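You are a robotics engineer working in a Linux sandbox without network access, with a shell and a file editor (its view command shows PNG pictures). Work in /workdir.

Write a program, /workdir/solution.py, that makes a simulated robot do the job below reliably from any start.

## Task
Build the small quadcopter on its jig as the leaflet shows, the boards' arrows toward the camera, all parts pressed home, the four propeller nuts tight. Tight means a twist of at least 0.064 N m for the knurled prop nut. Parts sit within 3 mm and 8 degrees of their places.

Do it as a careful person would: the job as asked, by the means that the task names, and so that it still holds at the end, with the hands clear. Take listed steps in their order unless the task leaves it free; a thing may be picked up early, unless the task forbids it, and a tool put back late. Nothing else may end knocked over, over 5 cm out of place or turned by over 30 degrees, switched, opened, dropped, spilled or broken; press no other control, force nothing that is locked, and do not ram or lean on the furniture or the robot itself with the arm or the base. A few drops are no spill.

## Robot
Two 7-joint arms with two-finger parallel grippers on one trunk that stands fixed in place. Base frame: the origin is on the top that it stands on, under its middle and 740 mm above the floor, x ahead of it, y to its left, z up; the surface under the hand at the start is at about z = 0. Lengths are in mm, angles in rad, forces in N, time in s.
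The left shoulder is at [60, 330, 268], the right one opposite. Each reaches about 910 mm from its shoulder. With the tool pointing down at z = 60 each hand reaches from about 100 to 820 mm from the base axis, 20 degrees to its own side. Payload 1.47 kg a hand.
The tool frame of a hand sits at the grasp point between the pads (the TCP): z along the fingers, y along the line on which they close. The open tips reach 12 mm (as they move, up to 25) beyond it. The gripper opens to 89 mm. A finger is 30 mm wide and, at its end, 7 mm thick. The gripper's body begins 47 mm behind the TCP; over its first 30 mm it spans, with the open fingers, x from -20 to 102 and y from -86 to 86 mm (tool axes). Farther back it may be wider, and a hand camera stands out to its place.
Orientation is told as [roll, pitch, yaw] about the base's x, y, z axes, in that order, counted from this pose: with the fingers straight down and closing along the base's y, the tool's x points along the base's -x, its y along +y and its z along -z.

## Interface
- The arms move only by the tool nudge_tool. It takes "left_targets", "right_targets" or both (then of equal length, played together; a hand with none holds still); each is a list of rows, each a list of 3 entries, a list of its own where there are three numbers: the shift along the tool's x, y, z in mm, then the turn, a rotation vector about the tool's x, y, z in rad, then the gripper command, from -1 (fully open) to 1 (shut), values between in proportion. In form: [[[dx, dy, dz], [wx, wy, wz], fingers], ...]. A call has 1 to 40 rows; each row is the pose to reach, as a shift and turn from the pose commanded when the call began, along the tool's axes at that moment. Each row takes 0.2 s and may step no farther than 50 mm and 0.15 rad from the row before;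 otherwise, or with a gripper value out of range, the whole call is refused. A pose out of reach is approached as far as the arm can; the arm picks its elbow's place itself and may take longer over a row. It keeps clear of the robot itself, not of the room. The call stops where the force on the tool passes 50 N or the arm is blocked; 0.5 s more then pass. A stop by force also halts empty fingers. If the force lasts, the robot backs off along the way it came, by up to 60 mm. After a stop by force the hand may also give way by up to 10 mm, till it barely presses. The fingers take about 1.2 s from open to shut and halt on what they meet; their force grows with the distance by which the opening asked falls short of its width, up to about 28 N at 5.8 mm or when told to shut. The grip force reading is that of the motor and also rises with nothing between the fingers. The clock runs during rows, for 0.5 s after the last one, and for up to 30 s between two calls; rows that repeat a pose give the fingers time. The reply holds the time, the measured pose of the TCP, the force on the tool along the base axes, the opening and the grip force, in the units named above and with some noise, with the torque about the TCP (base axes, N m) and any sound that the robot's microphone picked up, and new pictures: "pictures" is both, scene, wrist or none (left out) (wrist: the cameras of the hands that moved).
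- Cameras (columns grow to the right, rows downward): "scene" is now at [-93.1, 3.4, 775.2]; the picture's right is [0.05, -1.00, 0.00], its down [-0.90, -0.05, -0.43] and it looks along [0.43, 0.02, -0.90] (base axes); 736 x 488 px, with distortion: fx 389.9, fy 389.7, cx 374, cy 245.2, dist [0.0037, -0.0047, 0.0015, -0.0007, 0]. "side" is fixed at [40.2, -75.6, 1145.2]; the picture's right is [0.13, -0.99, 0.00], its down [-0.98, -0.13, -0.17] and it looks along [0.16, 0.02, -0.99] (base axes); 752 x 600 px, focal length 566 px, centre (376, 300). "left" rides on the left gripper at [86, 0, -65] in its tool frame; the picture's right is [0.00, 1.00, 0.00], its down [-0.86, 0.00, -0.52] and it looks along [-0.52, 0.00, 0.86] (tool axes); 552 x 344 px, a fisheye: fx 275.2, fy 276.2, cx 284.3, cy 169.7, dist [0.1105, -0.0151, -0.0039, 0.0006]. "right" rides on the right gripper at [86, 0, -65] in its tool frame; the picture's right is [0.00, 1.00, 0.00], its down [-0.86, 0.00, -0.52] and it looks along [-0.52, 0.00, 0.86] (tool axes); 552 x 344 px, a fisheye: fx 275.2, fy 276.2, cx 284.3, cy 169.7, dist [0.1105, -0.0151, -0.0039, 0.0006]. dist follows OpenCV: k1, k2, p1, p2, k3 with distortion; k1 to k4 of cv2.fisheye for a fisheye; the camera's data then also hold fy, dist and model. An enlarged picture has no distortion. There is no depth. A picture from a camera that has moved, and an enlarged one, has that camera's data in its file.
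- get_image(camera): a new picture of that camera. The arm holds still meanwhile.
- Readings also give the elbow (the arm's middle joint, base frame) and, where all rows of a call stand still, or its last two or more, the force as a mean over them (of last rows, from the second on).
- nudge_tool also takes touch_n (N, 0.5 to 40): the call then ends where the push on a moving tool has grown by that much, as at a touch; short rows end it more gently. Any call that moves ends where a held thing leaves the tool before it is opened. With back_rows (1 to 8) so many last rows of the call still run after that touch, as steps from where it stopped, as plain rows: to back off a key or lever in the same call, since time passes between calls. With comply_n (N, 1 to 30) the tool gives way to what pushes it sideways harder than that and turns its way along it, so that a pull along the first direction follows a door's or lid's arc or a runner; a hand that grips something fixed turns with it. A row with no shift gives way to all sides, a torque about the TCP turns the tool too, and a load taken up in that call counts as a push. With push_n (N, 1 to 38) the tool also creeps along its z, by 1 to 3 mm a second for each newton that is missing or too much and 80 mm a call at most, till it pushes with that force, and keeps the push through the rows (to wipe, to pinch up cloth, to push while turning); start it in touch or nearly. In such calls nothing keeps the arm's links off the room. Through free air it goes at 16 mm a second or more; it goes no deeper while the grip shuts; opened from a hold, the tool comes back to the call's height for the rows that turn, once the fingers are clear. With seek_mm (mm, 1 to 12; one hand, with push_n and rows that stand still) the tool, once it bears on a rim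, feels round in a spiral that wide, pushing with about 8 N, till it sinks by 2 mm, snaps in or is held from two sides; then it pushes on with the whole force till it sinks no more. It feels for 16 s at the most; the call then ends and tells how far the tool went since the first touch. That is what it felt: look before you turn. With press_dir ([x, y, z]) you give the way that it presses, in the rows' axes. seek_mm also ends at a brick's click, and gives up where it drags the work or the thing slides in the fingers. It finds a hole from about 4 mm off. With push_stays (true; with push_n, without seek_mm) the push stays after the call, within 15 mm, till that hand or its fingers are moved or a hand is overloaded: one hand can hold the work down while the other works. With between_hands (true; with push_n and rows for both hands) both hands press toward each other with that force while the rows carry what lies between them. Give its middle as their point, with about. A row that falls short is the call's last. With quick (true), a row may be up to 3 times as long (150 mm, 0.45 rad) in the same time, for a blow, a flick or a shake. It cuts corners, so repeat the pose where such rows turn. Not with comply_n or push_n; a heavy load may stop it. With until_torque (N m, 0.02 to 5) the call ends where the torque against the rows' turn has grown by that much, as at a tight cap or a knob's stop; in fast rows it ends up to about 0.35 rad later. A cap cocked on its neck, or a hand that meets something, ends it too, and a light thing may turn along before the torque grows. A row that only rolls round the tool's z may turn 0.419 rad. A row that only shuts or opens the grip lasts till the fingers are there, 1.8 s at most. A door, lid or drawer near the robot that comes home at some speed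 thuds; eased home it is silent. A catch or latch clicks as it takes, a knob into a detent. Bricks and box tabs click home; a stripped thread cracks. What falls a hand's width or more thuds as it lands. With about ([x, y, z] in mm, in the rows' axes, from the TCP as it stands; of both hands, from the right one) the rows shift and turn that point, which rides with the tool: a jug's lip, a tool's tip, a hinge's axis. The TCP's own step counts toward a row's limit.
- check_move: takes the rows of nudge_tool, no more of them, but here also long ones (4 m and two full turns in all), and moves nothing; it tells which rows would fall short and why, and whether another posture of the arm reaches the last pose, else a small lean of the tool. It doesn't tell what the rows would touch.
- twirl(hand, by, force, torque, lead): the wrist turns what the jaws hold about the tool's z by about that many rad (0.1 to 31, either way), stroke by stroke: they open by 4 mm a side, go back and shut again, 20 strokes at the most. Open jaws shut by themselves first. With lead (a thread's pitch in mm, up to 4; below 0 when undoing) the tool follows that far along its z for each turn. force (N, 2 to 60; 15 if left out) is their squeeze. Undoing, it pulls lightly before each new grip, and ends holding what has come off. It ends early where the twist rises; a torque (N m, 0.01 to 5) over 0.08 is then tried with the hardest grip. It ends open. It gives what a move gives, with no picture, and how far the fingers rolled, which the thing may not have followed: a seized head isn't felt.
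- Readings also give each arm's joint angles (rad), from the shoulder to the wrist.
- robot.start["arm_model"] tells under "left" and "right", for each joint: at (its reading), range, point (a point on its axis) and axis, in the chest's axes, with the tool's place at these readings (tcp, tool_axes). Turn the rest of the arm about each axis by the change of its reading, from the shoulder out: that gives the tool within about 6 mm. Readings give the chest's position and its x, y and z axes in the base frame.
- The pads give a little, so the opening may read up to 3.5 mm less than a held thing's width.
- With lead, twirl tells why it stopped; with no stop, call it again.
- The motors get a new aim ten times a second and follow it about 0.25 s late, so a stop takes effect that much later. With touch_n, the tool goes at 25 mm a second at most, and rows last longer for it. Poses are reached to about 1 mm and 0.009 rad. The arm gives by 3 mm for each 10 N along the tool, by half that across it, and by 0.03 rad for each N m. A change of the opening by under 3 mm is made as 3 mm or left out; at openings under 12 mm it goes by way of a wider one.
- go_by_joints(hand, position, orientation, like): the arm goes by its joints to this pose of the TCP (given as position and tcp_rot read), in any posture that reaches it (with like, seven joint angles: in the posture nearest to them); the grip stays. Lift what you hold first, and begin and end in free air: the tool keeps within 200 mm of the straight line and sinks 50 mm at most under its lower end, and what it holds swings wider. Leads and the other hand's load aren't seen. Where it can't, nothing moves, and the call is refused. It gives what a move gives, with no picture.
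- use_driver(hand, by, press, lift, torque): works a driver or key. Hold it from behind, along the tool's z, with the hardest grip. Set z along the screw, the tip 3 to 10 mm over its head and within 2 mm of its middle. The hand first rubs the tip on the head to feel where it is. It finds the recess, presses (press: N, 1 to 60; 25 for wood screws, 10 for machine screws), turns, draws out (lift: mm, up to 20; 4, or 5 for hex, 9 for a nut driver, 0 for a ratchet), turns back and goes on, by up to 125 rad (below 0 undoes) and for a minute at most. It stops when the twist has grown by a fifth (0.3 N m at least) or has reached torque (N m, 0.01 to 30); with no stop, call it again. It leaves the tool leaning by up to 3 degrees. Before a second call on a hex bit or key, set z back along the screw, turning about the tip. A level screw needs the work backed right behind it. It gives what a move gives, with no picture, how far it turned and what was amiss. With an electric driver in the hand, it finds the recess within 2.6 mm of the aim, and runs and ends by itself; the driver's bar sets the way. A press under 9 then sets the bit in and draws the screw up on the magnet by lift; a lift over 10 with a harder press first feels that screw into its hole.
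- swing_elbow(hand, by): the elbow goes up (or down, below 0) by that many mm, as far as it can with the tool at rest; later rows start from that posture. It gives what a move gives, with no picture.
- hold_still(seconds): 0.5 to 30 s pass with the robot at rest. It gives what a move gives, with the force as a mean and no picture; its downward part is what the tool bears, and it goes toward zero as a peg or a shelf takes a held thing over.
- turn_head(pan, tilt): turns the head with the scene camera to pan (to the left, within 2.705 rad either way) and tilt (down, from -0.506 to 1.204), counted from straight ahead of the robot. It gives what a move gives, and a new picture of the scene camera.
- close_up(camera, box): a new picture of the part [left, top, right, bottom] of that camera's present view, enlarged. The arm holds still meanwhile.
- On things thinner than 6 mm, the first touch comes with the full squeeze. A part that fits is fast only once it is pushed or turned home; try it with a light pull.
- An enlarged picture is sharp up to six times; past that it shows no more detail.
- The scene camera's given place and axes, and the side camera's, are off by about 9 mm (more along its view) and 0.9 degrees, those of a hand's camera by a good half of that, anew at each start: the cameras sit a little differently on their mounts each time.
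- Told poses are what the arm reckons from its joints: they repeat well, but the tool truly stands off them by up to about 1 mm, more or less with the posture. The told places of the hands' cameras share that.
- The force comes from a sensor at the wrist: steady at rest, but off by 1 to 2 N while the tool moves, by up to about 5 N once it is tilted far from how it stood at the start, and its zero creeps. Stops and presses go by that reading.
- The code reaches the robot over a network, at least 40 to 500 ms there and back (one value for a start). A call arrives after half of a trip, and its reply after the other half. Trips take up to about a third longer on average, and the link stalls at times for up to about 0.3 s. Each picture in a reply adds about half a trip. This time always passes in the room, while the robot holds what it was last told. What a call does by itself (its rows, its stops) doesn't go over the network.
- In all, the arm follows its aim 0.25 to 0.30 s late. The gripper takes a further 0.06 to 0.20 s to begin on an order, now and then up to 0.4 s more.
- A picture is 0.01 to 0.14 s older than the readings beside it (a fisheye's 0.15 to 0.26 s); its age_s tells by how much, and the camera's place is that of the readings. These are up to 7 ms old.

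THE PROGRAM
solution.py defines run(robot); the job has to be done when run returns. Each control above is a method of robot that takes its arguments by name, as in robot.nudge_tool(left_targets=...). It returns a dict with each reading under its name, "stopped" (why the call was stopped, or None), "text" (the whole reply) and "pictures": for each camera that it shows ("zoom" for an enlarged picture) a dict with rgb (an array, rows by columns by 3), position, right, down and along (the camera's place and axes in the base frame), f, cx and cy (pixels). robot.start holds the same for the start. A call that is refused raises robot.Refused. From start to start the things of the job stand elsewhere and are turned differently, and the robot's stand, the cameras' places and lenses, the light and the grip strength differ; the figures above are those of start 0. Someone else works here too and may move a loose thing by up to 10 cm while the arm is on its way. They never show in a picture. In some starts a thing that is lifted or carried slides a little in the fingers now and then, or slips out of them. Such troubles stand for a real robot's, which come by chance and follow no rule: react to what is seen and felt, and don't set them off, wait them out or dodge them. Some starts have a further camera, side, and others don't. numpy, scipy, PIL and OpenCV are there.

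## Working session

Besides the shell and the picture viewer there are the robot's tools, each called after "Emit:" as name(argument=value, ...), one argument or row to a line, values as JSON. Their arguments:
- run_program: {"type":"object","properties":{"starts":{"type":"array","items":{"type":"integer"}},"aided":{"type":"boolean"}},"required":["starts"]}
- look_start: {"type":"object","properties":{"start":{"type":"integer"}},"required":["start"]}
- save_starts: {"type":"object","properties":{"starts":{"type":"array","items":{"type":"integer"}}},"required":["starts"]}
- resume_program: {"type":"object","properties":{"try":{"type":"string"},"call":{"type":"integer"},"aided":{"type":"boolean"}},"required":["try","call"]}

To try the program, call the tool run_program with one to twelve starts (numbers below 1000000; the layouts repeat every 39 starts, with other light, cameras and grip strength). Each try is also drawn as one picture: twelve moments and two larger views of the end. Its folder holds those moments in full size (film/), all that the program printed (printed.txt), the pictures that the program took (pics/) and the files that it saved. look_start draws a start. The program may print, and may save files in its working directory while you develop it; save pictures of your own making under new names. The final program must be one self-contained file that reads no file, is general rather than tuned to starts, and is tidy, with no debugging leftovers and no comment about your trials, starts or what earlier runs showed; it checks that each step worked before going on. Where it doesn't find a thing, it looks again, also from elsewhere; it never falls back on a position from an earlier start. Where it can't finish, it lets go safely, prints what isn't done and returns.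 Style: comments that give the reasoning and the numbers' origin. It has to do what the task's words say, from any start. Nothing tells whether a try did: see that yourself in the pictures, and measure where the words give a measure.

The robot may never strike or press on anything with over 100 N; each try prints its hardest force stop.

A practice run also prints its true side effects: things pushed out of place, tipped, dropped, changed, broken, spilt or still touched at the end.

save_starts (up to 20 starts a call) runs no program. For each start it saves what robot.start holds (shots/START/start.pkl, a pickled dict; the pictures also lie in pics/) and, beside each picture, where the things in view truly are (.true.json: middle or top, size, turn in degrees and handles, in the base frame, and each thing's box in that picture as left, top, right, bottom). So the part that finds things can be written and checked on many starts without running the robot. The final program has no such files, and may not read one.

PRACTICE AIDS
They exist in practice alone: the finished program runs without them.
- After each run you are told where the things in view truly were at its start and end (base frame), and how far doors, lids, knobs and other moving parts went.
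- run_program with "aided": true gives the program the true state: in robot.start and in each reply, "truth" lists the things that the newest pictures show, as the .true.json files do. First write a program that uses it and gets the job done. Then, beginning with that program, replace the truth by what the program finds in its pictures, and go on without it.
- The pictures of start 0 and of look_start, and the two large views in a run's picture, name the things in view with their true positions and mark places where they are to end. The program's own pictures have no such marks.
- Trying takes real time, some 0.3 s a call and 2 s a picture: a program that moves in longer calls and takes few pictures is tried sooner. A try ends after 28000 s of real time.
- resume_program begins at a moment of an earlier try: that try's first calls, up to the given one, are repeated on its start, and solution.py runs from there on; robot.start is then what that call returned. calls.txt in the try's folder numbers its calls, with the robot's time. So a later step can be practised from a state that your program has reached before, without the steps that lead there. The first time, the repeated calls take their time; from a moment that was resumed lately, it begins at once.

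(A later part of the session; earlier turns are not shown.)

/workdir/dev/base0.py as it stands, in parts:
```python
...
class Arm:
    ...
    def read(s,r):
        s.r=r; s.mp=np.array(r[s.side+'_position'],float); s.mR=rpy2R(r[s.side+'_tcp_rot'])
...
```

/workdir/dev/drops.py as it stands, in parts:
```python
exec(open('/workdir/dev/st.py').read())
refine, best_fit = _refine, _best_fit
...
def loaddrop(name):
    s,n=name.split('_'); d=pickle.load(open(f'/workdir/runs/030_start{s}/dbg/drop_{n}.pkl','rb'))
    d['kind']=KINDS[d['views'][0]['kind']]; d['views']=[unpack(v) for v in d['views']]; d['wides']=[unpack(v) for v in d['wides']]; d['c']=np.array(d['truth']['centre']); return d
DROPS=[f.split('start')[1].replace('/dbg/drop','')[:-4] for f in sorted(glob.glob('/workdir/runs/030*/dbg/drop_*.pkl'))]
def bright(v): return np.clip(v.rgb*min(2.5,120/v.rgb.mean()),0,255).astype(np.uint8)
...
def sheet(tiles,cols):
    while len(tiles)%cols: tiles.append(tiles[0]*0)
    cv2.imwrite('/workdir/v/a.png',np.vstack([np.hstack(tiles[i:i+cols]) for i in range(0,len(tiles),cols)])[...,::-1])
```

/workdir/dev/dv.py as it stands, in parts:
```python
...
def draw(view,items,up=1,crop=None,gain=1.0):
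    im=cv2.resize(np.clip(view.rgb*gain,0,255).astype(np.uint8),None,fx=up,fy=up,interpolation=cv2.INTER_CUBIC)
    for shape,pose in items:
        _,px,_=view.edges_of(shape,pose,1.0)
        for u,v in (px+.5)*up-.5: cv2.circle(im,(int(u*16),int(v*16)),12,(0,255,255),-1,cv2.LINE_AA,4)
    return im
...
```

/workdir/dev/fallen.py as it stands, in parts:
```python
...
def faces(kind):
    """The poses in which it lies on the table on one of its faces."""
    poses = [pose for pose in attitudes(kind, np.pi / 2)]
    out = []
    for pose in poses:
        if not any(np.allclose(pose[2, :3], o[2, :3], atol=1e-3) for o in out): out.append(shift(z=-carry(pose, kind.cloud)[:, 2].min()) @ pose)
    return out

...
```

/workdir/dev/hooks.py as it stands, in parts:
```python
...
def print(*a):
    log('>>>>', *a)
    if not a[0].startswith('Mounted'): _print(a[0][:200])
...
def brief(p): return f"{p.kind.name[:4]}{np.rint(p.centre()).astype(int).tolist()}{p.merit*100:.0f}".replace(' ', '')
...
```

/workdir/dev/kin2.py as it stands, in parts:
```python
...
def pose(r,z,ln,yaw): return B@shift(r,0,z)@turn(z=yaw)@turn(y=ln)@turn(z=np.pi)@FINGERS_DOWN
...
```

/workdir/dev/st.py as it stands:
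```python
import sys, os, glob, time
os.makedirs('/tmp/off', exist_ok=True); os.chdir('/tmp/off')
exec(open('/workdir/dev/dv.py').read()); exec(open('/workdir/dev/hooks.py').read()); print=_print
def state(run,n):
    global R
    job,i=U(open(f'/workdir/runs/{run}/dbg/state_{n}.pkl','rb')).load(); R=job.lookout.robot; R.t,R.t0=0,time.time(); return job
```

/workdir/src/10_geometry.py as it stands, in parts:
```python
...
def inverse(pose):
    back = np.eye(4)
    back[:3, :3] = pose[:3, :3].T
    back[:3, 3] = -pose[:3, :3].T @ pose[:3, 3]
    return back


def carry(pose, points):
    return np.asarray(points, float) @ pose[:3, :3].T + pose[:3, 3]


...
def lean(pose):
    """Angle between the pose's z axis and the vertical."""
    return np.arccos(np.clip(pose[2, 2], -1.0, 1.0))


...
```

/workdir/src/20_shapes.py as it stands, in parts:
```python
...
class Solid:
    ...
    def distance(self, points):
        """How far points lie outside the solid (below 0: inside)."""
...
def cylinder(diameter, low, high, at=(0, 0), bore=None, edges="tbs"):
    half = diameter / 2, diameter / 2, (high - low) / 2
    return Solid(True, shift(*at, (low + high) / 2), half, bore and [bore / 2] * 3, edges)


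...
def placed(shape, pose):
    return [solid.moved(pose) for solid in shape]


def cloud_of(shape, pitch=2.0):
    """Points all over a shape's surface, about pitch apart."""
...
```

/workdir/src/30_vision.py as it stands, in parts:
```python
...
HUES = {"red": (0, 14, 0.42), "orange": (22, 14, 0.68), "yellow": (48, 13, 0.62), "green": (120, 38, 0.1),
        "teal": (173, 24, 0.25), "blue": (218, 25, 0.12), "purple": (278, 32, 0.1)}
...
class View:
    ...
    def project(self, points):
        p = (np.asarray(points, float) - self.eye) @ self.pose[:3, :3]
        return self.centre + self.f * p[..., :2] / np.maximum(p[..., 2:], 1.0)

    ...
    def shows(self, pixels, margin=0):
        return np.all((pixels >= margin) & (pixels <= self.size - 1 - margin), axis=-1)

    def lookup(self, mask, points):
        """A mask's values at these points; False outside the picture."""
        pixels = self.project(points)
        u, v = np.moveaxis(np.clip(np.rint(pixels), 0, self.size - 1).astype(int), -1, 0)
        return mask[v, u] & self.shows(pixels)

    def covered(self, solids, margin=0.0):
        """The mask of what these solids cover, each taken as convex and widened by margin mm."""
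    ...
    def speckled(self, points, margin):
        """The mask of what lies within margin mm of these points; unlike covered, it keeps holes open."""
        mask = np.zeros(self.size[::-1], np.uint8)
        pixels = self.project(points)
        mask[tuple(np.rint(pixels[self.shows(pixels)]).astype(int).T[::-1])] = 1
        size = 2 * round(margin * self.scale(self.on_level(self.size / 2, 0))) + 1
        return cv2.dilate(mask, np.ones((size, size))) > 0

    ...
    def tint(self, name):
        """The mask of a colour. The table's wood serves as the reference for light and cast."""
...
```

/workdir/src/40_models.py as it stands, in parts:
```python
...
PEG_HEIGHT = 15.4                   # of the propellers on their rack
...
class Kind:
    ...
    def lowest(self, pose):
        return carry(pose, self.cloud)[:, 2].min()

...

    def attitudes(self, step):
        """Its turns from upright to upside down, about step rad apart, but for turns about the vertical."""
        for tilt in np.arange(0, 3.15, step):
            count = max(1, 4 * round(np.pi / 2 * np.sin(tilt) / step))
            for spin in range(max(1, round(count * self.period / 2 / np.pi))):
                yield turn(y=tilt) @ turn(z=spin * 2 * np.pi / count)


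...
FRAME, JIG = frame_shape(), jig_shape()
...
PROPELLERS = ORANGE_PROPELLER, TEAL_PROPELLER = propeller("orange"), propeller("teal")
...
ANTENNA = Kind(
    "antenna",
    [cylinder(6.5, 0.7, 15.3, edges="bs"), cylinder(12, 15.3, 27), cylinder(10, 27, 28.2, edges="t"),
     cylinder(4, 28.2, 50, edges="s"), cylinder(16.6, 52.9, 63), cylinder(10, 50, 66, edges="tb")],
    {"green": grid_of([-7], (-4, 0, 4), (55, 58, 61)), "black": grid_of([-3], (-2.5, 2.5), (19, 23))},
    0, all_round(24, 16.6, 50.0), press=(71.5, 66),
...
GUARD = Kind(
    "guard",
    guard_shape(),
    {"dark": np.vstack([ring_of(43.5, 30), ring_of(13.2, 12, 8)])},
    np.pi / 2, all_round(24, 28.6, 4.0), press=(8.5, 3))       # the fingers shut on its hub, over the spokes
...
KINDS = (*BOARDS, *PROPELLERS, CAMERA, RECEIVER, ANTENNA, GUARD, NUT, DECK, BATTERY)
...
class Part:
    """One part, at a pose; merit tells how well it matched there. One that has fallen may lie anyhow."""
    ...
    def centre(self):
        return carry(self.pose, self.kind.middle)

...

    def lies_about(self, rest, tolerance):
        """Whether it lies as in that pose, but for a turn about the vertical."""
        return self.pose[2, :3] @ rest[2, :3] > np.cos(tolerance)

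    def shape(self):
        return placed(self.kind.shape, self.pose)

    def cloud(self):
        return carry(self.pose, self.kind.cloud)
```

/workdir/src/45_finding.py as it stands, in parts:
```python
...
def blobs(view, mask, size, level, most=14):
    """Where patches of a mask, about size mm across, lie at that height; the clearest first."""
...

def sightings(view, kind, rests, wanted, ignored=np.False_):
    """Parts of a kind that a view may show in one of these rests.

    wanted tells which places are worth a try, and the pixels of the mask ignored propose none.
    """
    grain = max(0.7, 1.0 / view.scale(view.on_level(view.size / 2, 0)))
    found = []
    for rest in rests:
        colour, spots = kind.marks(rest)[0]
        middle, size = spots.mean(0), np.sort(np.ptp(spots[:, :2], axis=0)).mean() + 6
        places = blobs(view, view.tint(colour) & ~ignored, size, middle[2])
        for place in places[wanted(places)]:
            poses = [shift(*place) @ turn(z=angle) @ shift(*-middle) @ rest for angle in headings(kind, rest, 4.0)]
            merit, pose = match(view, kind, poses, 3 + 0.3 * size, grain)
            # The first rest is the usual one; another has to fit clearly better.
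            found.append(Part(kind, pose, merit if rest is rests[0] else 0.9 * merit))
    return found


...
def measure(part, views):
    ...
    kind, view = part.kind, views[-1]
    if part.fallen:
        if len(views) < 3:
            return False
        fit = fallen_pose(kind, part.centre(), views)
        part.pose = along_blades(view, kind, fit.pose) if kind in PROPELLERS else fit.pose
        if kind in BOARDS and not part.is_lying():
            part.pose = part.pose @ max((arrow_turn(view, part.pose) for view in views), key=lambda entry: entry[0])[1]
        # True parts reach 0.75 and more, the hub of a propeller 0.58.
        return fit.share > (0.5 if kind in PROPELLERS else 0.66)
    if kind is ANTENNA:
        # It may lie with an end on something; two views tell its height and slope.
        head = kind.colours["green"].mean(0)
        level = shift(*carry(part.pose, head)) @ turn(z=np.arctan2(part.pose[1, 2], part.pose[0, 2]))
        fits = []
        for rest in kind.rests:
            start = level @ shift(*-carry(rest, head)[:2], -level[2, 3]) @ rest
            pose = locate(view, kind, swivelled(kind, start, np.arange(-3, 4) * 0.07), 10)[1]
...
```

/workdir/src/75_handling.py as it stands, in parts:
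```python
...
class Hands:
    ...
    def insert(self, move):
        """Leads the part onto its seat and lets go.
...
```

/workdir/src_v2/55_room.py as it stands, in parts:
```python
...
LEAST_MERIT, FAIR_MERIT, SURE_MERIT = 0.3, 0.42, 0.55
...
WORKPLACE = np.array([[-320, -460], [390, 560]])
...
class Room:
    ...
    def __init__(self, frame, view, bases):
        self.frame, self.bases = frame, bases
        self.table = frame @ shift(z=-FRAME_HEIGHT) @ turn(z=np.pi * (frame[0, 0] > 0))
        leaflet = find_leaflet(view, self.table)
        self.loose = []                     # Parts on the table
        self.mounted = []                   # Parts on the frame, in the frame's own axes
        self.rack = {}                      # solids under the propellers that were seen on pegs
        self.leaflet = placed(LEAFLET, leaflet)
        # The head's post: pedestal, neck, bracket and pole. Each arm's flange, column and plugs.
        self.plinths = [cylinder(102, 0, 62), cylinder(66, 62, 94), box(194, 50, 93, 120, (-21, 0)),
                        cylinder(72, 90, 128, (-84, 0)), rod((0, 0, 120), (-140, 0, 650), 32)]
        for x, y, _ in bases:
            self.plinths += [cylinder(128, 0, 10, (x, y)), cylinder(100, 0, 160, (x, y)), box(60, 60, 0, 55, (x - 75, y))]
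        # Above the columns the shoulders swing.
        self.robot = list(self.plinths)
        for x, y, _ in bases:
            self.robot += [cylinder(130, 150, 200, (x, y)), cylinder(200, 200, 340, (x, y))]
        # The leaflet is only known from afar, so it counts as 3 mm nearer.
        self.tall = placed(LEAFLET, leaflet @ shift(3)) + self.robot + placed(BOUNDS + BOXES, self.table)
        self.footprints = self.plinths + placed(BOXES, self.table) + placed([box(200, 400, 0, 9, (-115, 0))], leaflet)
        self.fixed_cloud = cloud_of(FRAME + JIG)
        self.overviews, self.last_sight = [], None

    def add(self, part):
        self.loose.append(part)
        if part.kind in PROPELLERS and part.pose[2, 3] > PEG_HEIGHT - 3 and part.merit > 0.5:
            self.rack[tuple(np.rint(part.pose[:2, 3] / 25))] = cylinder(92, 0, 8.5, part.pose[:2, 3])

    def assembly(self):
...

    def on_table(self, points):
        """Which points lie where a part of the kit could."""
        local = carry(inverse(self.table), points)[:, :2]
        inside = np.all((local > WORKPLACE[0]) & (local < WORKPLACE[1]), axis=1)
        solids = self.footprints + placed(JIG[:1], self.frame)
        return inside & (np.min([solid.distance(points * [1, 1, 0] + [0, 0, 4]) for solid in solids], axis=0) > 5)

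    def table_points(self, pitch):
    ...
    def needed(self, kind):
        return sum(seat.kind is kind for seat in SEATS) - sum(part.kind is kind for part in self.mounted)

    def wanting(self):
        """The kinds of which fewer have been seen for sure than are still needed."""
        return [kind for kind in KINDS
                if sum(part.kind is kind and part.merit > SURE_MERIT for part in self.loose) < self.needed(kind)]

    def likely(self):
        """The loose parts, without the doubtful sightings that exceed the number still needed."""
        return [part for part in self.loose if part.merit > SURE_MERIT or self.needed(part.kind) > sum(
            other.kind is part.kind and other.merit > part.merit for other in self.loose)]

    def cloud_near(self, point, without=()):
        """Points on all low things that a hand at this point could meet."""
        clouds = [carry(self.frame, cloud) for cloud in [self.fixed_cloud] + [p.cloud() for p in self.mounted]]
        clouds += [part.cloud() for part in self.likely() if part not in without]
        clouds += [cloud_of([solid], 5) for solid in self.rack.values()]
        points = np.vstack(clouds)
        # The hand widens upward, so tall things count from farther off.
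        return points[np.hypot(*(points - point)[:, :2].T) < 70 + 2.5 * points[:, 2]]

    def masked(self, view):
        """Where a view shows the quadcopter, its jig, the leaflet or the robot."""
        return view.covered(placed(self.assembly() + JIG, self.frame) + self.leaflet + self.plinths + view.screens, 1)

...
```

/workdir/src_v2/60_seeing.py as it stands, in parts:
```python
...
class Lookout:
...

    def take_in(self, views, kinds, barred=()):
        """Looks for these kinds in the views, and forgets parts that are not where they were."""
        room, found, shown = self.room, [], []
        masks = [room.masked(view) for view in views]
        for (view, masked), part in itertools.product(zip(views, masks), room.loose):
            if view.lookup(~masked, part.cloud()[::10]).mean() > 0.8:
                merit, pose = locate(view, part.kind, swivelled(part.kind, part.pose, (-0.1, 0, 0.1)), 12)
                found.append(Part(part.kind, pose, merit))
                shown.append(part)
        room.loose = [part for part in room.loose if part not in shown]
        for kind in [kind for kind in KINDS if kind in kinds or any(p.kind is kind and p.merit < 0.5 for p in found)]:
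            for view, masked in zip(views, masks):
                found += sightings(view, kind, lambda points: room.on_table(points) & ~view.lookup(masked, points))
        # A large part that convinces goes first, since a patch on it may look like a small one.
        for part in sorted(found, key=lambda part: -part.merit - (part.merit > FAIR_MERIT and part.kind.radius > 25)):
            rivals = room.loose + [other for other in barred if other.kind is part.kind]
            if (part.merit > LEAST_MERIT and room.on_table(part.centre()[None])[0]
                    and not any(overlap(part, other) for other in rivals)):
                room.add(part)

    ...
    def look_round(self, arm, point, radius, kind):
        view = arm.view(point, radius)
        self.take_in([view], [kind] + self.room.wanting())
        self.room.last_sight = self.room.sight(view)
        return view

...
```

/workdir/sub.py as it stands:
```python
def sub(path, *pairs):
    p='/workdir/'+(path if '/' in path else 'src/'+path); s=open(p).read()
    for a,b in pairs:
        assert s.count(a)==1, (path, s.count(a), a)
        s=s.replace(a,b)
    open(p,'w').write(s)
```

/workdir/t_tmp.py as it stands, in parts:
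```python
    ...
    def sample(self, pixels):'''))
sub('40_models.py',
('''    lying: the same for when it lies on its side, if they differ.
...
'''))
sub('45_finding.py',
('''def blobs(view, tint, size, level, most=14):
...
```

```bash
cd /workdir; cat > /tmp/e1.py <<'EOF'
import sys; sys.path.insert(0,'/workdir')
from sub import sub
sub('40_models.py',
('''    def attitudes(self, step):''','''    def faces(self):
        """The poses in which it may come to lie; what is over 40 mm tall topples."""
        poses = [*self.rests[:1], *map(self.grounded, self.attitudes(np.pi / 2))]
        return [pose for pose in poses[np.allclose(*poses[:2], atol=5):] if carry(pose, self.cloud)[:, 2].max() < 40]

    def attitudes(self, step):'''),
('''    def lies_about(self, rest, tolerance):
        """Whether it lies as in that pose, but for a turn about the vertical."""
        return self.pose[2, :3] @ rest[2, :3] > np.cos(tolerance)
''','''    def lies_about(self, rest, tolerance):
        """Whether it lies as in that pose, but for its place and a turn about the vertical."""
        return self.pose[2, :3] @ rest[2, :3] > np.cos(tolerance)

    def lies_as_laid_out(self):
        tilt, height = (0.15, 5) if self.kind is ANTENNA else (0.02, 1)
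        return any(self.lies_about(rest, tilt) and abs((self.pose - rest)[2, 3]) < height for rest in self.kind.rests)
'''))
sub('45_finding.py',
('''def sightings(view, kind, rests, wanted, ignored=np.False_):
    """Parts of a kind that a view may show in one of these rests.

    wanted tells which places are worth a try, and the pixels of the mask ignored propose none.
    """''','''def sightings(view, kind, rests, sift, ignored=np.False_):
    """Parts of a kind that a view may show in one of these rests.

    Patches of its colour, but for those in the mask ignored, propose places; sift gives those worth a try.
    """'''),
('''        places = blobs(view, view.tint(colour) & ~ignored, size, middle[2])
        for place in places[wanted(places)]:
''','''        for place in sift(blobs(view, view.tint(colour) & ~ignored, size, middle[2])):
'''),
('''        # True parts reach 0.75 and more, the hub of a propeller 0.58.
''','''        # True parts reach 0.75 and more, the hub of a propeller 0.58.
'''))
sub('55_room.py',
('''        self.rack = {}                      # solids under the propellers that were seen on pegs
''','''        self.rack = {}                      # solids under the propellers that were seen on pegs
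        self.fallen = set()                 # kinds of which a part may lie anyhow
'''),
('''        if part.kind in PROPELLERS and part.pose[2, 3] > PEG_HEIGHT - 3 and part.merit > 0.5:
            self.rack[tuple(np.rint(part.pose[:2, 3] / 25))] = cylinder(92, 0, 8.5, part.pose[:2, 3])
''','''        if part.is_on_peg() and part.merit > 0.5:
            self.rack[tuple(np.rint(part.pose[:2, 3] / 25))] = cylinder(92, 0, 8.5, part.pose[:2, 3])

    def remove(self, part):
        self.loose.remove(part)
        if part.is_on_peg():
            self.rack[tuple(part.pose[:2, 3])] = cylinder(8, 0, 28, part.pose[:2, 3])
'''),
('''    def on_table(self, points):
        """Which points lie where a part of the kit could."""
        local = carry(inverse(self.table), points)[:, :2]
        inside = np.all((local > WORKPLACE[0]) & (local < WORKPLACE[1]), axis=1)
        solids = self.footprints + placed(JIG[:1], self.frame)
        return inside & (np.min([solid.distance(points * [1, 1, 0] + [0, 0, 4]) for solid in solids], axis=0) > 5)
''','''    def on_table(self, points, or_jig=False):
        """Which points lie where a part of the kit could."""
        local = carry(inverse(self.table), points)[:, :2]
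        inside = np.all((local > WORKPLACE[0]) & (local < WORKPLACE[1]), axis=1)
        solids = self.footprints + ([] if or_jig else placed(JIG[:1], self.frame))
        return inside & (np.min([solid.distance(points * [1, 1, 0] + [0, 0, 4]) for solid in solids], axis=0) > 5)
'''),
('''    def cloud_near(self, point, without=()):
        """Points on all low things that a hand at this point could meet."""
        clouds = [carry(self.frame, cloud) for cloud in [self.fixed_cloud] + [p.cloud() for p in self.mounted]]
        clouds += [part.cloud() for part in self.likely() if part not in without]
        clouds += [cloud_of([solid], 5) for solid in self.rack.values()]
        points = np.vstack(clouds)
''','''    def cloud(self, without=()):
        """Points on all low things."""
        clouds = [carry(self.frame, cloud) for cloud in [self.fixed_cloud] + [p.cloud() for p in self.mounted]]
        clouds += [part.cloud() for part in self.likely() if part not in without]
        return np.vstack(clouds + [cloud_of([solid], 5) for solid in self.rack.values()])

    def cloud_near(self, point, without=()):
        """Those that a hand at this point could meet."""
        points = self.cloud(without)
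'''),
('''    def masked(self, view):''','''    def look_alikes(self, kind):
        """Points on what is known and shares a colour with this kind. Plain colours show on everything."""
        hues = set(kind.lying) & set(HUES)
        clouds = [cloud_of(FRAME)] if hues <= {"red"} else []
        clouds += [part.cloud() for part in self.mounted if not hues or hues & set(part.kind.colours)]
        return np.vstack([carry(self.frame, cloud) for cloud in clouds] + [np.zeros((0, 3))] + [
            part.cloud() for part in self.likely()
            if part.merit > SURE_MERIT and (not hues or hues & set(part.kind.colours))])

    def masked(self, view):'''))
sub('40_models.py',
('''    def lies_about(self, rest, tolerance):''','''    def is_on_peg(self):
        return self.kind in PROPELLERS and not self.fallen and self.pose[2, 3] > PEG_HEIGHT - 3

    def lies_about(self, rest, tolerance):'''))
sub('60_seeing.py',
('''    def take_in(self, views, kinds, barred=()):
        """Looks for these kinds in the views, and forgets parts that are not where they were."""
        room, found, shown = self.room, [], []
        masks = [room.masked(view) for view in views]
        for (view, masked), part in itertools.product(zip(views, masks), room.loose):
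            if view.lookup(~masked, part.cloud()[::10]).mean() > 0.8:
''','''    def fallen_sightings(self, view, kind):
        """A part that has fallen may lie on any face, and also on the jig, the rack or another part."""
        room, things = self.room, spatial.KDTree(self.room.cloud())

        def sift(places):
            for place, rise in itertools.product(places, range(0, 60, 10)):
                place = place + (view.eye - place) * rise / (view.eye - place)[2]
                if room.on_table(place[None], or_jig=True)[0] and (rise == 0 or things.query([*place[:2], rise])[0] < 7):
                    yield place

        ignored = view.covered(room.leaflet + room.plinths + view.screens, 1) | view.speckled(room.look_alikes(kind), 2)
        return [Part(kind, part.pose, part.merit, True) for part in sightings(view, kind, kind.faces(), sift, ignored)]

    def take_in(self, views, kinds, barred):
        """Looks for these kinds in the views, and forgets parts that are not where they were."""
        room, shown = self.room, []
        lost = [kind for kind in room.wanting() if kind in room.fallen]
        found = [part for view in views for kind in lost for part in self.fallen_sightings(view, kind)]
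        masks = [room.masked(view) for view in views]
        for (view, masked), part in itertools.product(zip(views, masks), room.loose):
            if not part.fallen and view.lookup(~masked, part.cloud()[::10]).mean() > 0.8:
'''),
('''        for kind in [kind for kind in KINDS if kind in kinds or any(p.kind is kind and p.merit < 0.5 for p in found)]:
            for view, masked in zip(views, masks):
                found += sightings(view, kind, lambda points: room.on_table(points) & ~view.lookup(masked, points))
''','''        kinds = {*kinds, *(part.kind for part in found if part.merit < 0.5)}
        for kind, (view, masked) in itertools.product(KINDS, zip(views, masks)):
            if kind in kinds and kind not in lost and room.needed(kind):
                found += sightings(view, kind, kind.rests,
                                   lambda places: places[room.on_table(places) & ~view.lookup(masked, places)])
'''),
('''            if (part.merit > LEAST_MERIT and room.on_table(part.centre()[None])[0]
''','''            if (part.merit > LEAST_MERIT and room.on_table(part.centre()[None], part.fallen)[0]
'''),
('''        self.take_in([view], [kind] + self.room.wanting())
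''','''        self.take_in([view], [kind] + self.room.wanting(), [part for part in self.dismissed if part.fallen])
'''))
EOF
python3 /tmp/e1.py
cat > dev/t_sight.py <<'EOF'
exec(open('/workdir/dev/drops.py').read())
for k in KINDS: print(k.name[:6], [round(lean(p)*57.3) for p in k.faces()], end='; ')
print()
last=None
for i,n in enumerate(DROPS):
    d=loaddrop(n); t=d['truth']; k=d['kind']
    if not any(w in k.name or w==n for w in sys.argv[1:]): continue
    s=n.split('_')[0]
    if s!=last:
        f=sorted(glob.glob(f'/workdir/runs/030_start{s}/dbg/state_*.pkl'))[-1]; job=state(f'030_start{s}',int(f.split('_')[-1][:-4])); last=s
        room=job.mover.room; room.fallen=set(); base=room.loose
        for p in base: p.fallen=False
    room.loose=[p for p in base if np.linalg.norm((p.centre()-d['c'])[:2])>20]
    v=d['wides'][0]
    if not v.shows(v.project(d['c']),10): print(n,k.name[:8],'outside'); continue
    t0=time.time(); F=sorted(job.lookout.fallen_sightings(v,k),key=lambda p:-p.merit)
    near=lambda p: np.linalg.norm(p.centre()-d['c'])<22
    good=next((p for p in F if near(p)),None); others=[]
    for p in F:
        if not near(p) and p.merit>0.3 and all(np.linalg.norm(p.centre()-o.centre())>25 for o in others): others.append(p)
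    onjig=lambda p: not room.on_table(p.centre()[None])[0]
    print(n,k.name[:8],f"tilt {t['tilt']} z {t['foot_top_z'][0]}",good and f'{good.merit:.2f} est {lean(good.pose)*57.3:.0f} {(good.centre()-d["c"]).round()}','| others',' '.join(f"{p.merit:.2f}{'J'*onjig(p)}{'^'*int(p.kind.lowest(p.pose)>3)}" for p in others[:7]),len(others),f'{time.time()-t0:.0f}s',flush=True)
EOF
export OMP_NUM_THREADS=1 OPENBLAS_NUM_THREADS=1; (python3 dev/t_sight.py nut board > /tmp/a.txt 2>&1 &) ; timeout 550 python3 dev/t_sight.py camera battery prop deck receiver guard > /tmp/b.txt 2>&1; sleep 5; cat /tmp/a.txt /tmp/b.txt
```

```text
speed  [0, 90, 180]; flight [0, 90, 180]; video  [0, 90, 180]; orange [0, 0, 90, 180]; teal p [0, 0, 90, 180]; camera [0, 90, 90, 90, 90, 180]; receiv [90, 0, 90, 90, 180]; antenn [86, 90]; guard [0, 180]; nut [0, 90, 180]; deck [0, 90, 180]; batter [0, 90, 180]; 
0_0 nut tilt 0 z 0.0 None | others 0.90J 0.42J 0.42J 0.36J^ 0.33^ 0.32J^ 6 1s
0_3 nut tilt 90 z -3.0 0.42 est 0 [ 0. -0. -1.] | others 0.82 0.78 0.43J 0.42J^ 0.39 0.37^ 0.32J^ 10 1s
1_0 nut tilt 0 z 0.0 0.79 est 0 [-1.  1.  0.] | others 0.56 0.50 0.40 0.40 0.32 5 1s
1_1 flight c tilt 180 z 0.0 0.82 est 0 [ 1.  1. -1.] | others 0.36 1 0s
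10_0 nut outside
10_1 flight c tilt 28 z 9.0 0.34 est 90 [-6. 12. -3.] | others  0 0s
2_0 nut tilt 90 z -2.0 0.35 est 0 [-2. -1. -1.] | others 0.56J^ 0.49J 0.40 0.34 0.33 5 1s
2_1 video bo tilt 180 z 0.0 0.57 est 0 [-0. -0. -1.] | others 0.36 1 0s
3_1 speed co outside
4_0 nut tilt 0 z 0.0 0.87 est 0 [-0.  1.  0.] | others 0.91 0.71 0.48J 0.43^ 0.41J^ 0.39J^ 0.39 10 1s
4_3 nut tilt 90 z -3.0 0.37 est 0 [ 1.  1. -1.] | others 0.52^ 0.47 0.44 0.37^ 0.35^ 0.30 6 1s
7_0 nut tilt 90 z -2.0 0.47 est 0 [-3.  1. -1.] | others 0.81 0.58J^ 0.44 0.44 0.43J 0.42J^ 0.40J^ 11 1s
7_7 nut tilt 90 z -3.0 0.41 est 0 [-1. -0. -1.] | others 0.56J 0.54J^ 0.44^ 0.43 0.38^ 0.38 0.35J^ 8 1s
8_0 nut tilt 90 z 0.0 0.43 est 0 [-4.  1. -1.] | others 0.91 0.46J 0.44J 0.44J 0.43J^ 0.42 0.40J^ 11 1s
8_1 video bo outside
8_3 nut tilt 0 z 0.0 0.89 est 0 [-0.  1.  0.] | others 0.53^ 0.44 0.41^ 3 1s
8_7 nut tilt 90 z 0.0 0.46 est 0 [ 1. -1. -1.] | others 0.54J 0.52J^ 0.49J 0.48J^ 0.43J 0.43J 0.36J^ 8 1s
speed  [0, 90, 180]; flight [0, 90, 180]; video  [0, 90, 180]; orange [0, 0, 90, 180]; teal p [0, 0, 90, 180]; camera [0, 90, 90, 90, 90, 180]; receiv [90, 0, 90, 90, 180]; antenn [86, 90]; guard [0, 180]; nut [0, 90, 180]; deck [0, 90, 180]; batter [0, 90, 180]; 
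0_2 camera outside
0_4 battery tilt 0 z 0.0 0.81 est 0 [-0.  0. -1.] | others  0 1s
0_5 orange p tilt 173 z 17.0 0.88 est 0 [-1. -1.  4.] | others 0.70J 0.59J^ 0.32J^ 0.32^ 4 2s
0_8 receiver tilt 0 z 0.0 0.88 est 0 [-0. -0.  0.] | others 0.51^ 0.50 0.44J^ 0.43J 0.43J^ 0.37J 0.37J 10 2s
1_4 battery tilt 145 z 0.0 0.44 est 90 [-6. -2. -7.] | others 0.46J 0.42J 0.41J^ 0.38J^ 0.32J^ 0.30J^ 6 5s
1_5 teal pro tilt 180 z 9.0 0.80 est 0 [3. 0. 6.] | others  0 1s
1_6 deck tilt 0 z 0.0 0.63 est 180 [-1.  4.  0.] | others  0 3s
1_9 guard outside
10_2 camera tilt 0 z 0.0 0.76 est 0 [ 0.  0. -1.] | others  0 1s
10_4 battery tilt 90 z 0.0 0.55 est 90 [ 0.  0. -0.] | others 0.50J 0.44J 0.34^ 3 3s
10_5 orange p tilt 154 z 0.0 0.68 est 0 [ 1. -2.  4.] | others 0.51J 1 1s
10_6 deck tilt 14 z 0.0 0.44 est 180 [-2. -3. -2.] | others  0 3s
10_8 receiver tilt 0 z 0.0 0.78 est 0 [ 1. -1.  0.] | others 0.55^ 0.34 0.34^ 0.30J 4 1s
2_2 camera tilt 90 z 0.0 0.59 est 180 [-3.  1. -4.] | others  0 0s
2_4 battery tilt 0 z 9.0 0.78 est 0 [-0.  0.  0.] | others 0.32J 0.32J^ 0.32J 3 2s
2_5 orange p tilt 0 z 0.0 0.65 est 0 [-0.  6. 15.] | others 0.38 0.36 2 1s
2_6 deck outside
2_8 receiver tilt 180 z 0.0 0.87 est 0 [-0.  0.  0.] | others 0.63J^ 0.51^ 0.43 0.39J^ 0.38 0.38J^ 0.37J^ 8 3s
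2_9 guard outside
3_2 camera tilt 90 z 0.0 0.73 est 90 [ 3. -5.  4.] | others  0 0s
3_4 battery tilt 0 z 0.0 0.76 est 0 [-1.  1. -1.] | others 0.30J 1 1s
3_5 teal pro tilt 180 z 0.0 0.43 est 90 [11. -6.  2.] | others  0 0s
3_6 deck tilt 163 z 11.0 0.23 est 90 [  1. -12.  -6.] | others  0 4s
3_8 receiver tilt 90 z 0.0 0.98 est 90 [ 0. -1.  0.] | others 0.53 0.48 2 1s
3_9 guard tilt 0 z 0.0 0.82 est 0 [ 0. -1.  0.] | others  0 1s
4_4 battery outside
4_5 orange p tilt 3 z -2.0 0.52 est 90 [-1. 15.  2.] | others 0.38 1 1s
4_6 deck tilt 146 z 1.0 0.13 est 0 [-11.   7. -14.] | others 0.40J^ 0.37J^ 0.34J 3 8s
4_9 guard tilt 0 z 0.0 None | others  0 0s
7_2 camera tilt 0 z 0.0 0.74 est 0 [-0.  1. -1.] | others  0 0s
7_4 battery tilt 90 z 9.0 0.73 est 90 [0. 1. 1.] | others  0 1s
7_8 receiver tilt 90 z 0.0 0.74 est 90 [ 1. -0.  0.] | others 0.45^ 0.40J^ 0.37J^ 0.36J 0.36J 0.33J^ 0.32J 7 2s
7_9 guard outside
8_2 camera tilt 76 z -2.0 0.56 est 0 [-0.  2. -2.] | others  0 0s
8_4 battery outside
8_5 orange p tilt 180 z 0.0 0.75 est 180 [ 1.  1. -0.] | others  0 0s
8_6 deck tilt 0 z 0.0 0.61 est 180 [2. 2. 0.] | others  0 2s
8_9 guard outside
```

```bash
cd /workdir; cat > /tmp/t.py <<'EOF'
exec(open('/workdir/dev/drops.py').read())
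T=[]
for n in [n for n in DROPS if n.endswith('_9')]:
    d=loaddrop(n); print(n,d['where'],d['truth'],d['place'].round())
    v=d['wides'][0]; im=bright(v); u=v.project(d['c']); cv2.circle(im,tuple(np.clip(u,-999,999).astype(int)),5,(255,0,0),2); T.append(cv2.resize(im,(400,400)))
sheet(T,3)
EOF
python3 /tmp/t.py
```

```text
1_9 frame {'name': 'propeller guard', 'centre': [359.0, 472.0, 15.0], 'size': [88.0, 85.0, 30.0], 'yaw': 155.0, 'tilt': 0, 'foot_top_z': [0.0, 30.0]} [351. 257.   5.]
2_9 rack {'name': 'propeller guard', 'centre': [331.0, 263.0, 15.0], 'size': [88.0, 85.0, 30.0], 'yaw': 93.0, 'tilt': 0, 'foot_top_z': [0.0, 30.0]} [ 420. -202.    5.]
3_9 table {'name': 'propeller guard', 'centre': [272.0, 354.0, 15.0], 'size': [88.0, 85.0, 30.0], 'yaw': 135.0, 'tilt': 0, 'foot_top_z': [0.0, 30.0]} [477. 315.   5.]
4_9 table {'name': 'propeller guard', 'centre': [256.0, 329.0, 15.0], 'size': [88.0, 85.0, 30.0], 'yaw': -52.0, 'tilt': 0, 'foot_top_z': [0.0, 30.0]} [404. 316.   5.]
7_9 rack {'name': 'propeller guard', 'centre': [232.0, 367.0, 15.0], 'size': [88.0, 85.0, 30.0], 'yaw': 1.0, 'tilt': 0, 'foot_top_z': [0.0, 30.0]} [437. -76.   5.]
8_9 table {'name': 'propeller guard', 'centre': [312.0, 459.0, 15.0], 'size': [88.0, 85.0, 30.0], 'yaw': -24.0, 'tilt': 0, 'foot_top_z': [0.0, 30.0]} [473. 477.   5.]
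```

View /workdir/v/a.png

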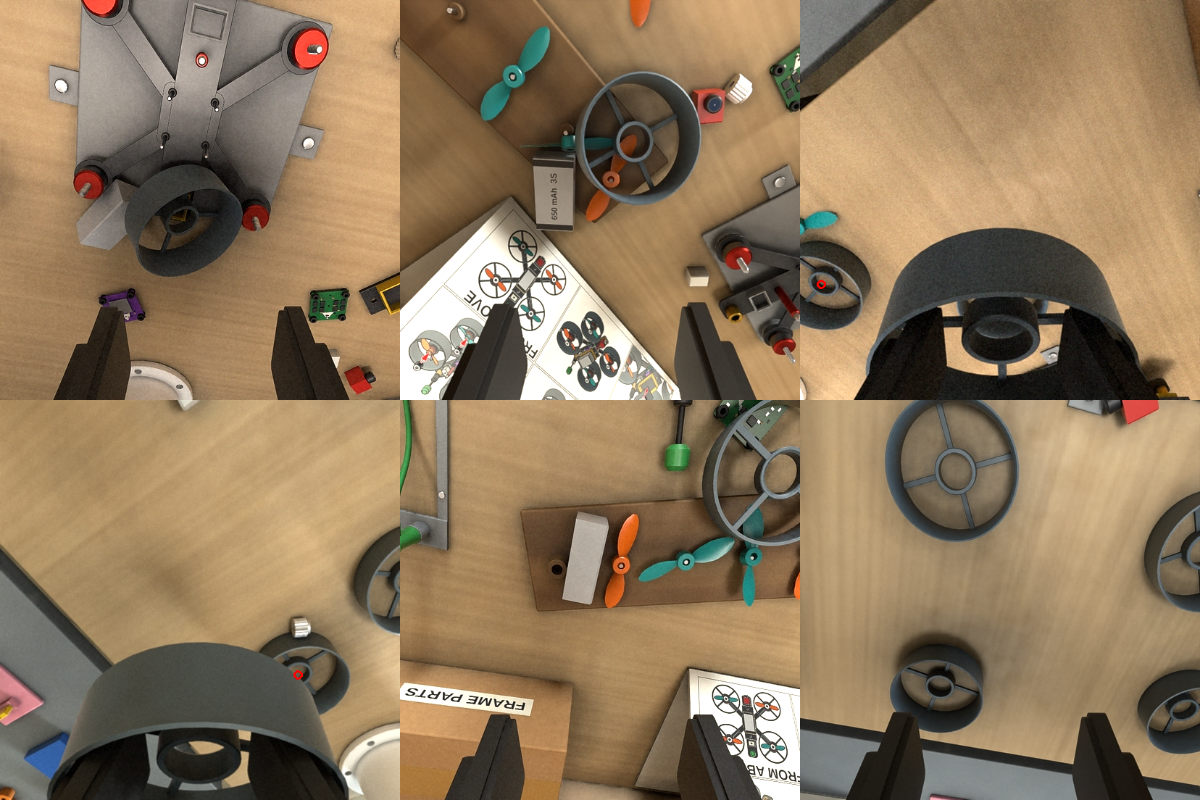

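```bash
cd /workdir; cat > /tmp/t.py <<'EOF'
exec(open('/workdir/dev/drops.py').read())
T=[]
for n in ['1_9','2_9','7_9','8_9']:
    d=loaddrop(n); s=n.split('_')[0]
    f=sorted(glob.glob(f'/workdir/runs/030_start{s}/dbg/state_*.pkl'))[-1]; job=state(f'030_start{s}',int(f.split('_')[-1][:-4]))
    room=job.mover.room; room.fallen=set()
    for p in room.loose: p.fallen=False
    v=d['wides'][0]; F=sorted(job.lookout.fallen_sightings(v,GUARD),key=lambda p:-p.merit)
    print(n,[brief(p) for p in F[:6]])
    T.append(cv2.resize(draw(v,[(GUARD.shape,p.pose) for p in F[:1]],gain=1.3),(400,400)))
sheet(T,4)
EOF
python3 /tmp/t.py
```

```text
1_9 ['guar[330,273,35]20', 'guar[327,274,25]17', 'guar[324,275,15]14', 'guar[393,207,15]12', 'guar[391,203,25]11', 'guar[454,284,15]11']
2_9 ['guar[384,-197,15]30', 'guar[372,-43,15]22', 'guar[381,-198,15]21', 'guar[368,-54,35]21', 'guar[371,-45,25]20', 'guar[367,-62,15]19']
7_9 ['guar[369,39,15]12', 'guar[370,36,15]7']
8_9 ['guar[281,622,15]78', 'guar[506,405,15]62', 'guar[507,407,15]41', 'guar[312,458,15]27', 'guar[284,618,15]26', 'guar[319,456,25]18']
```

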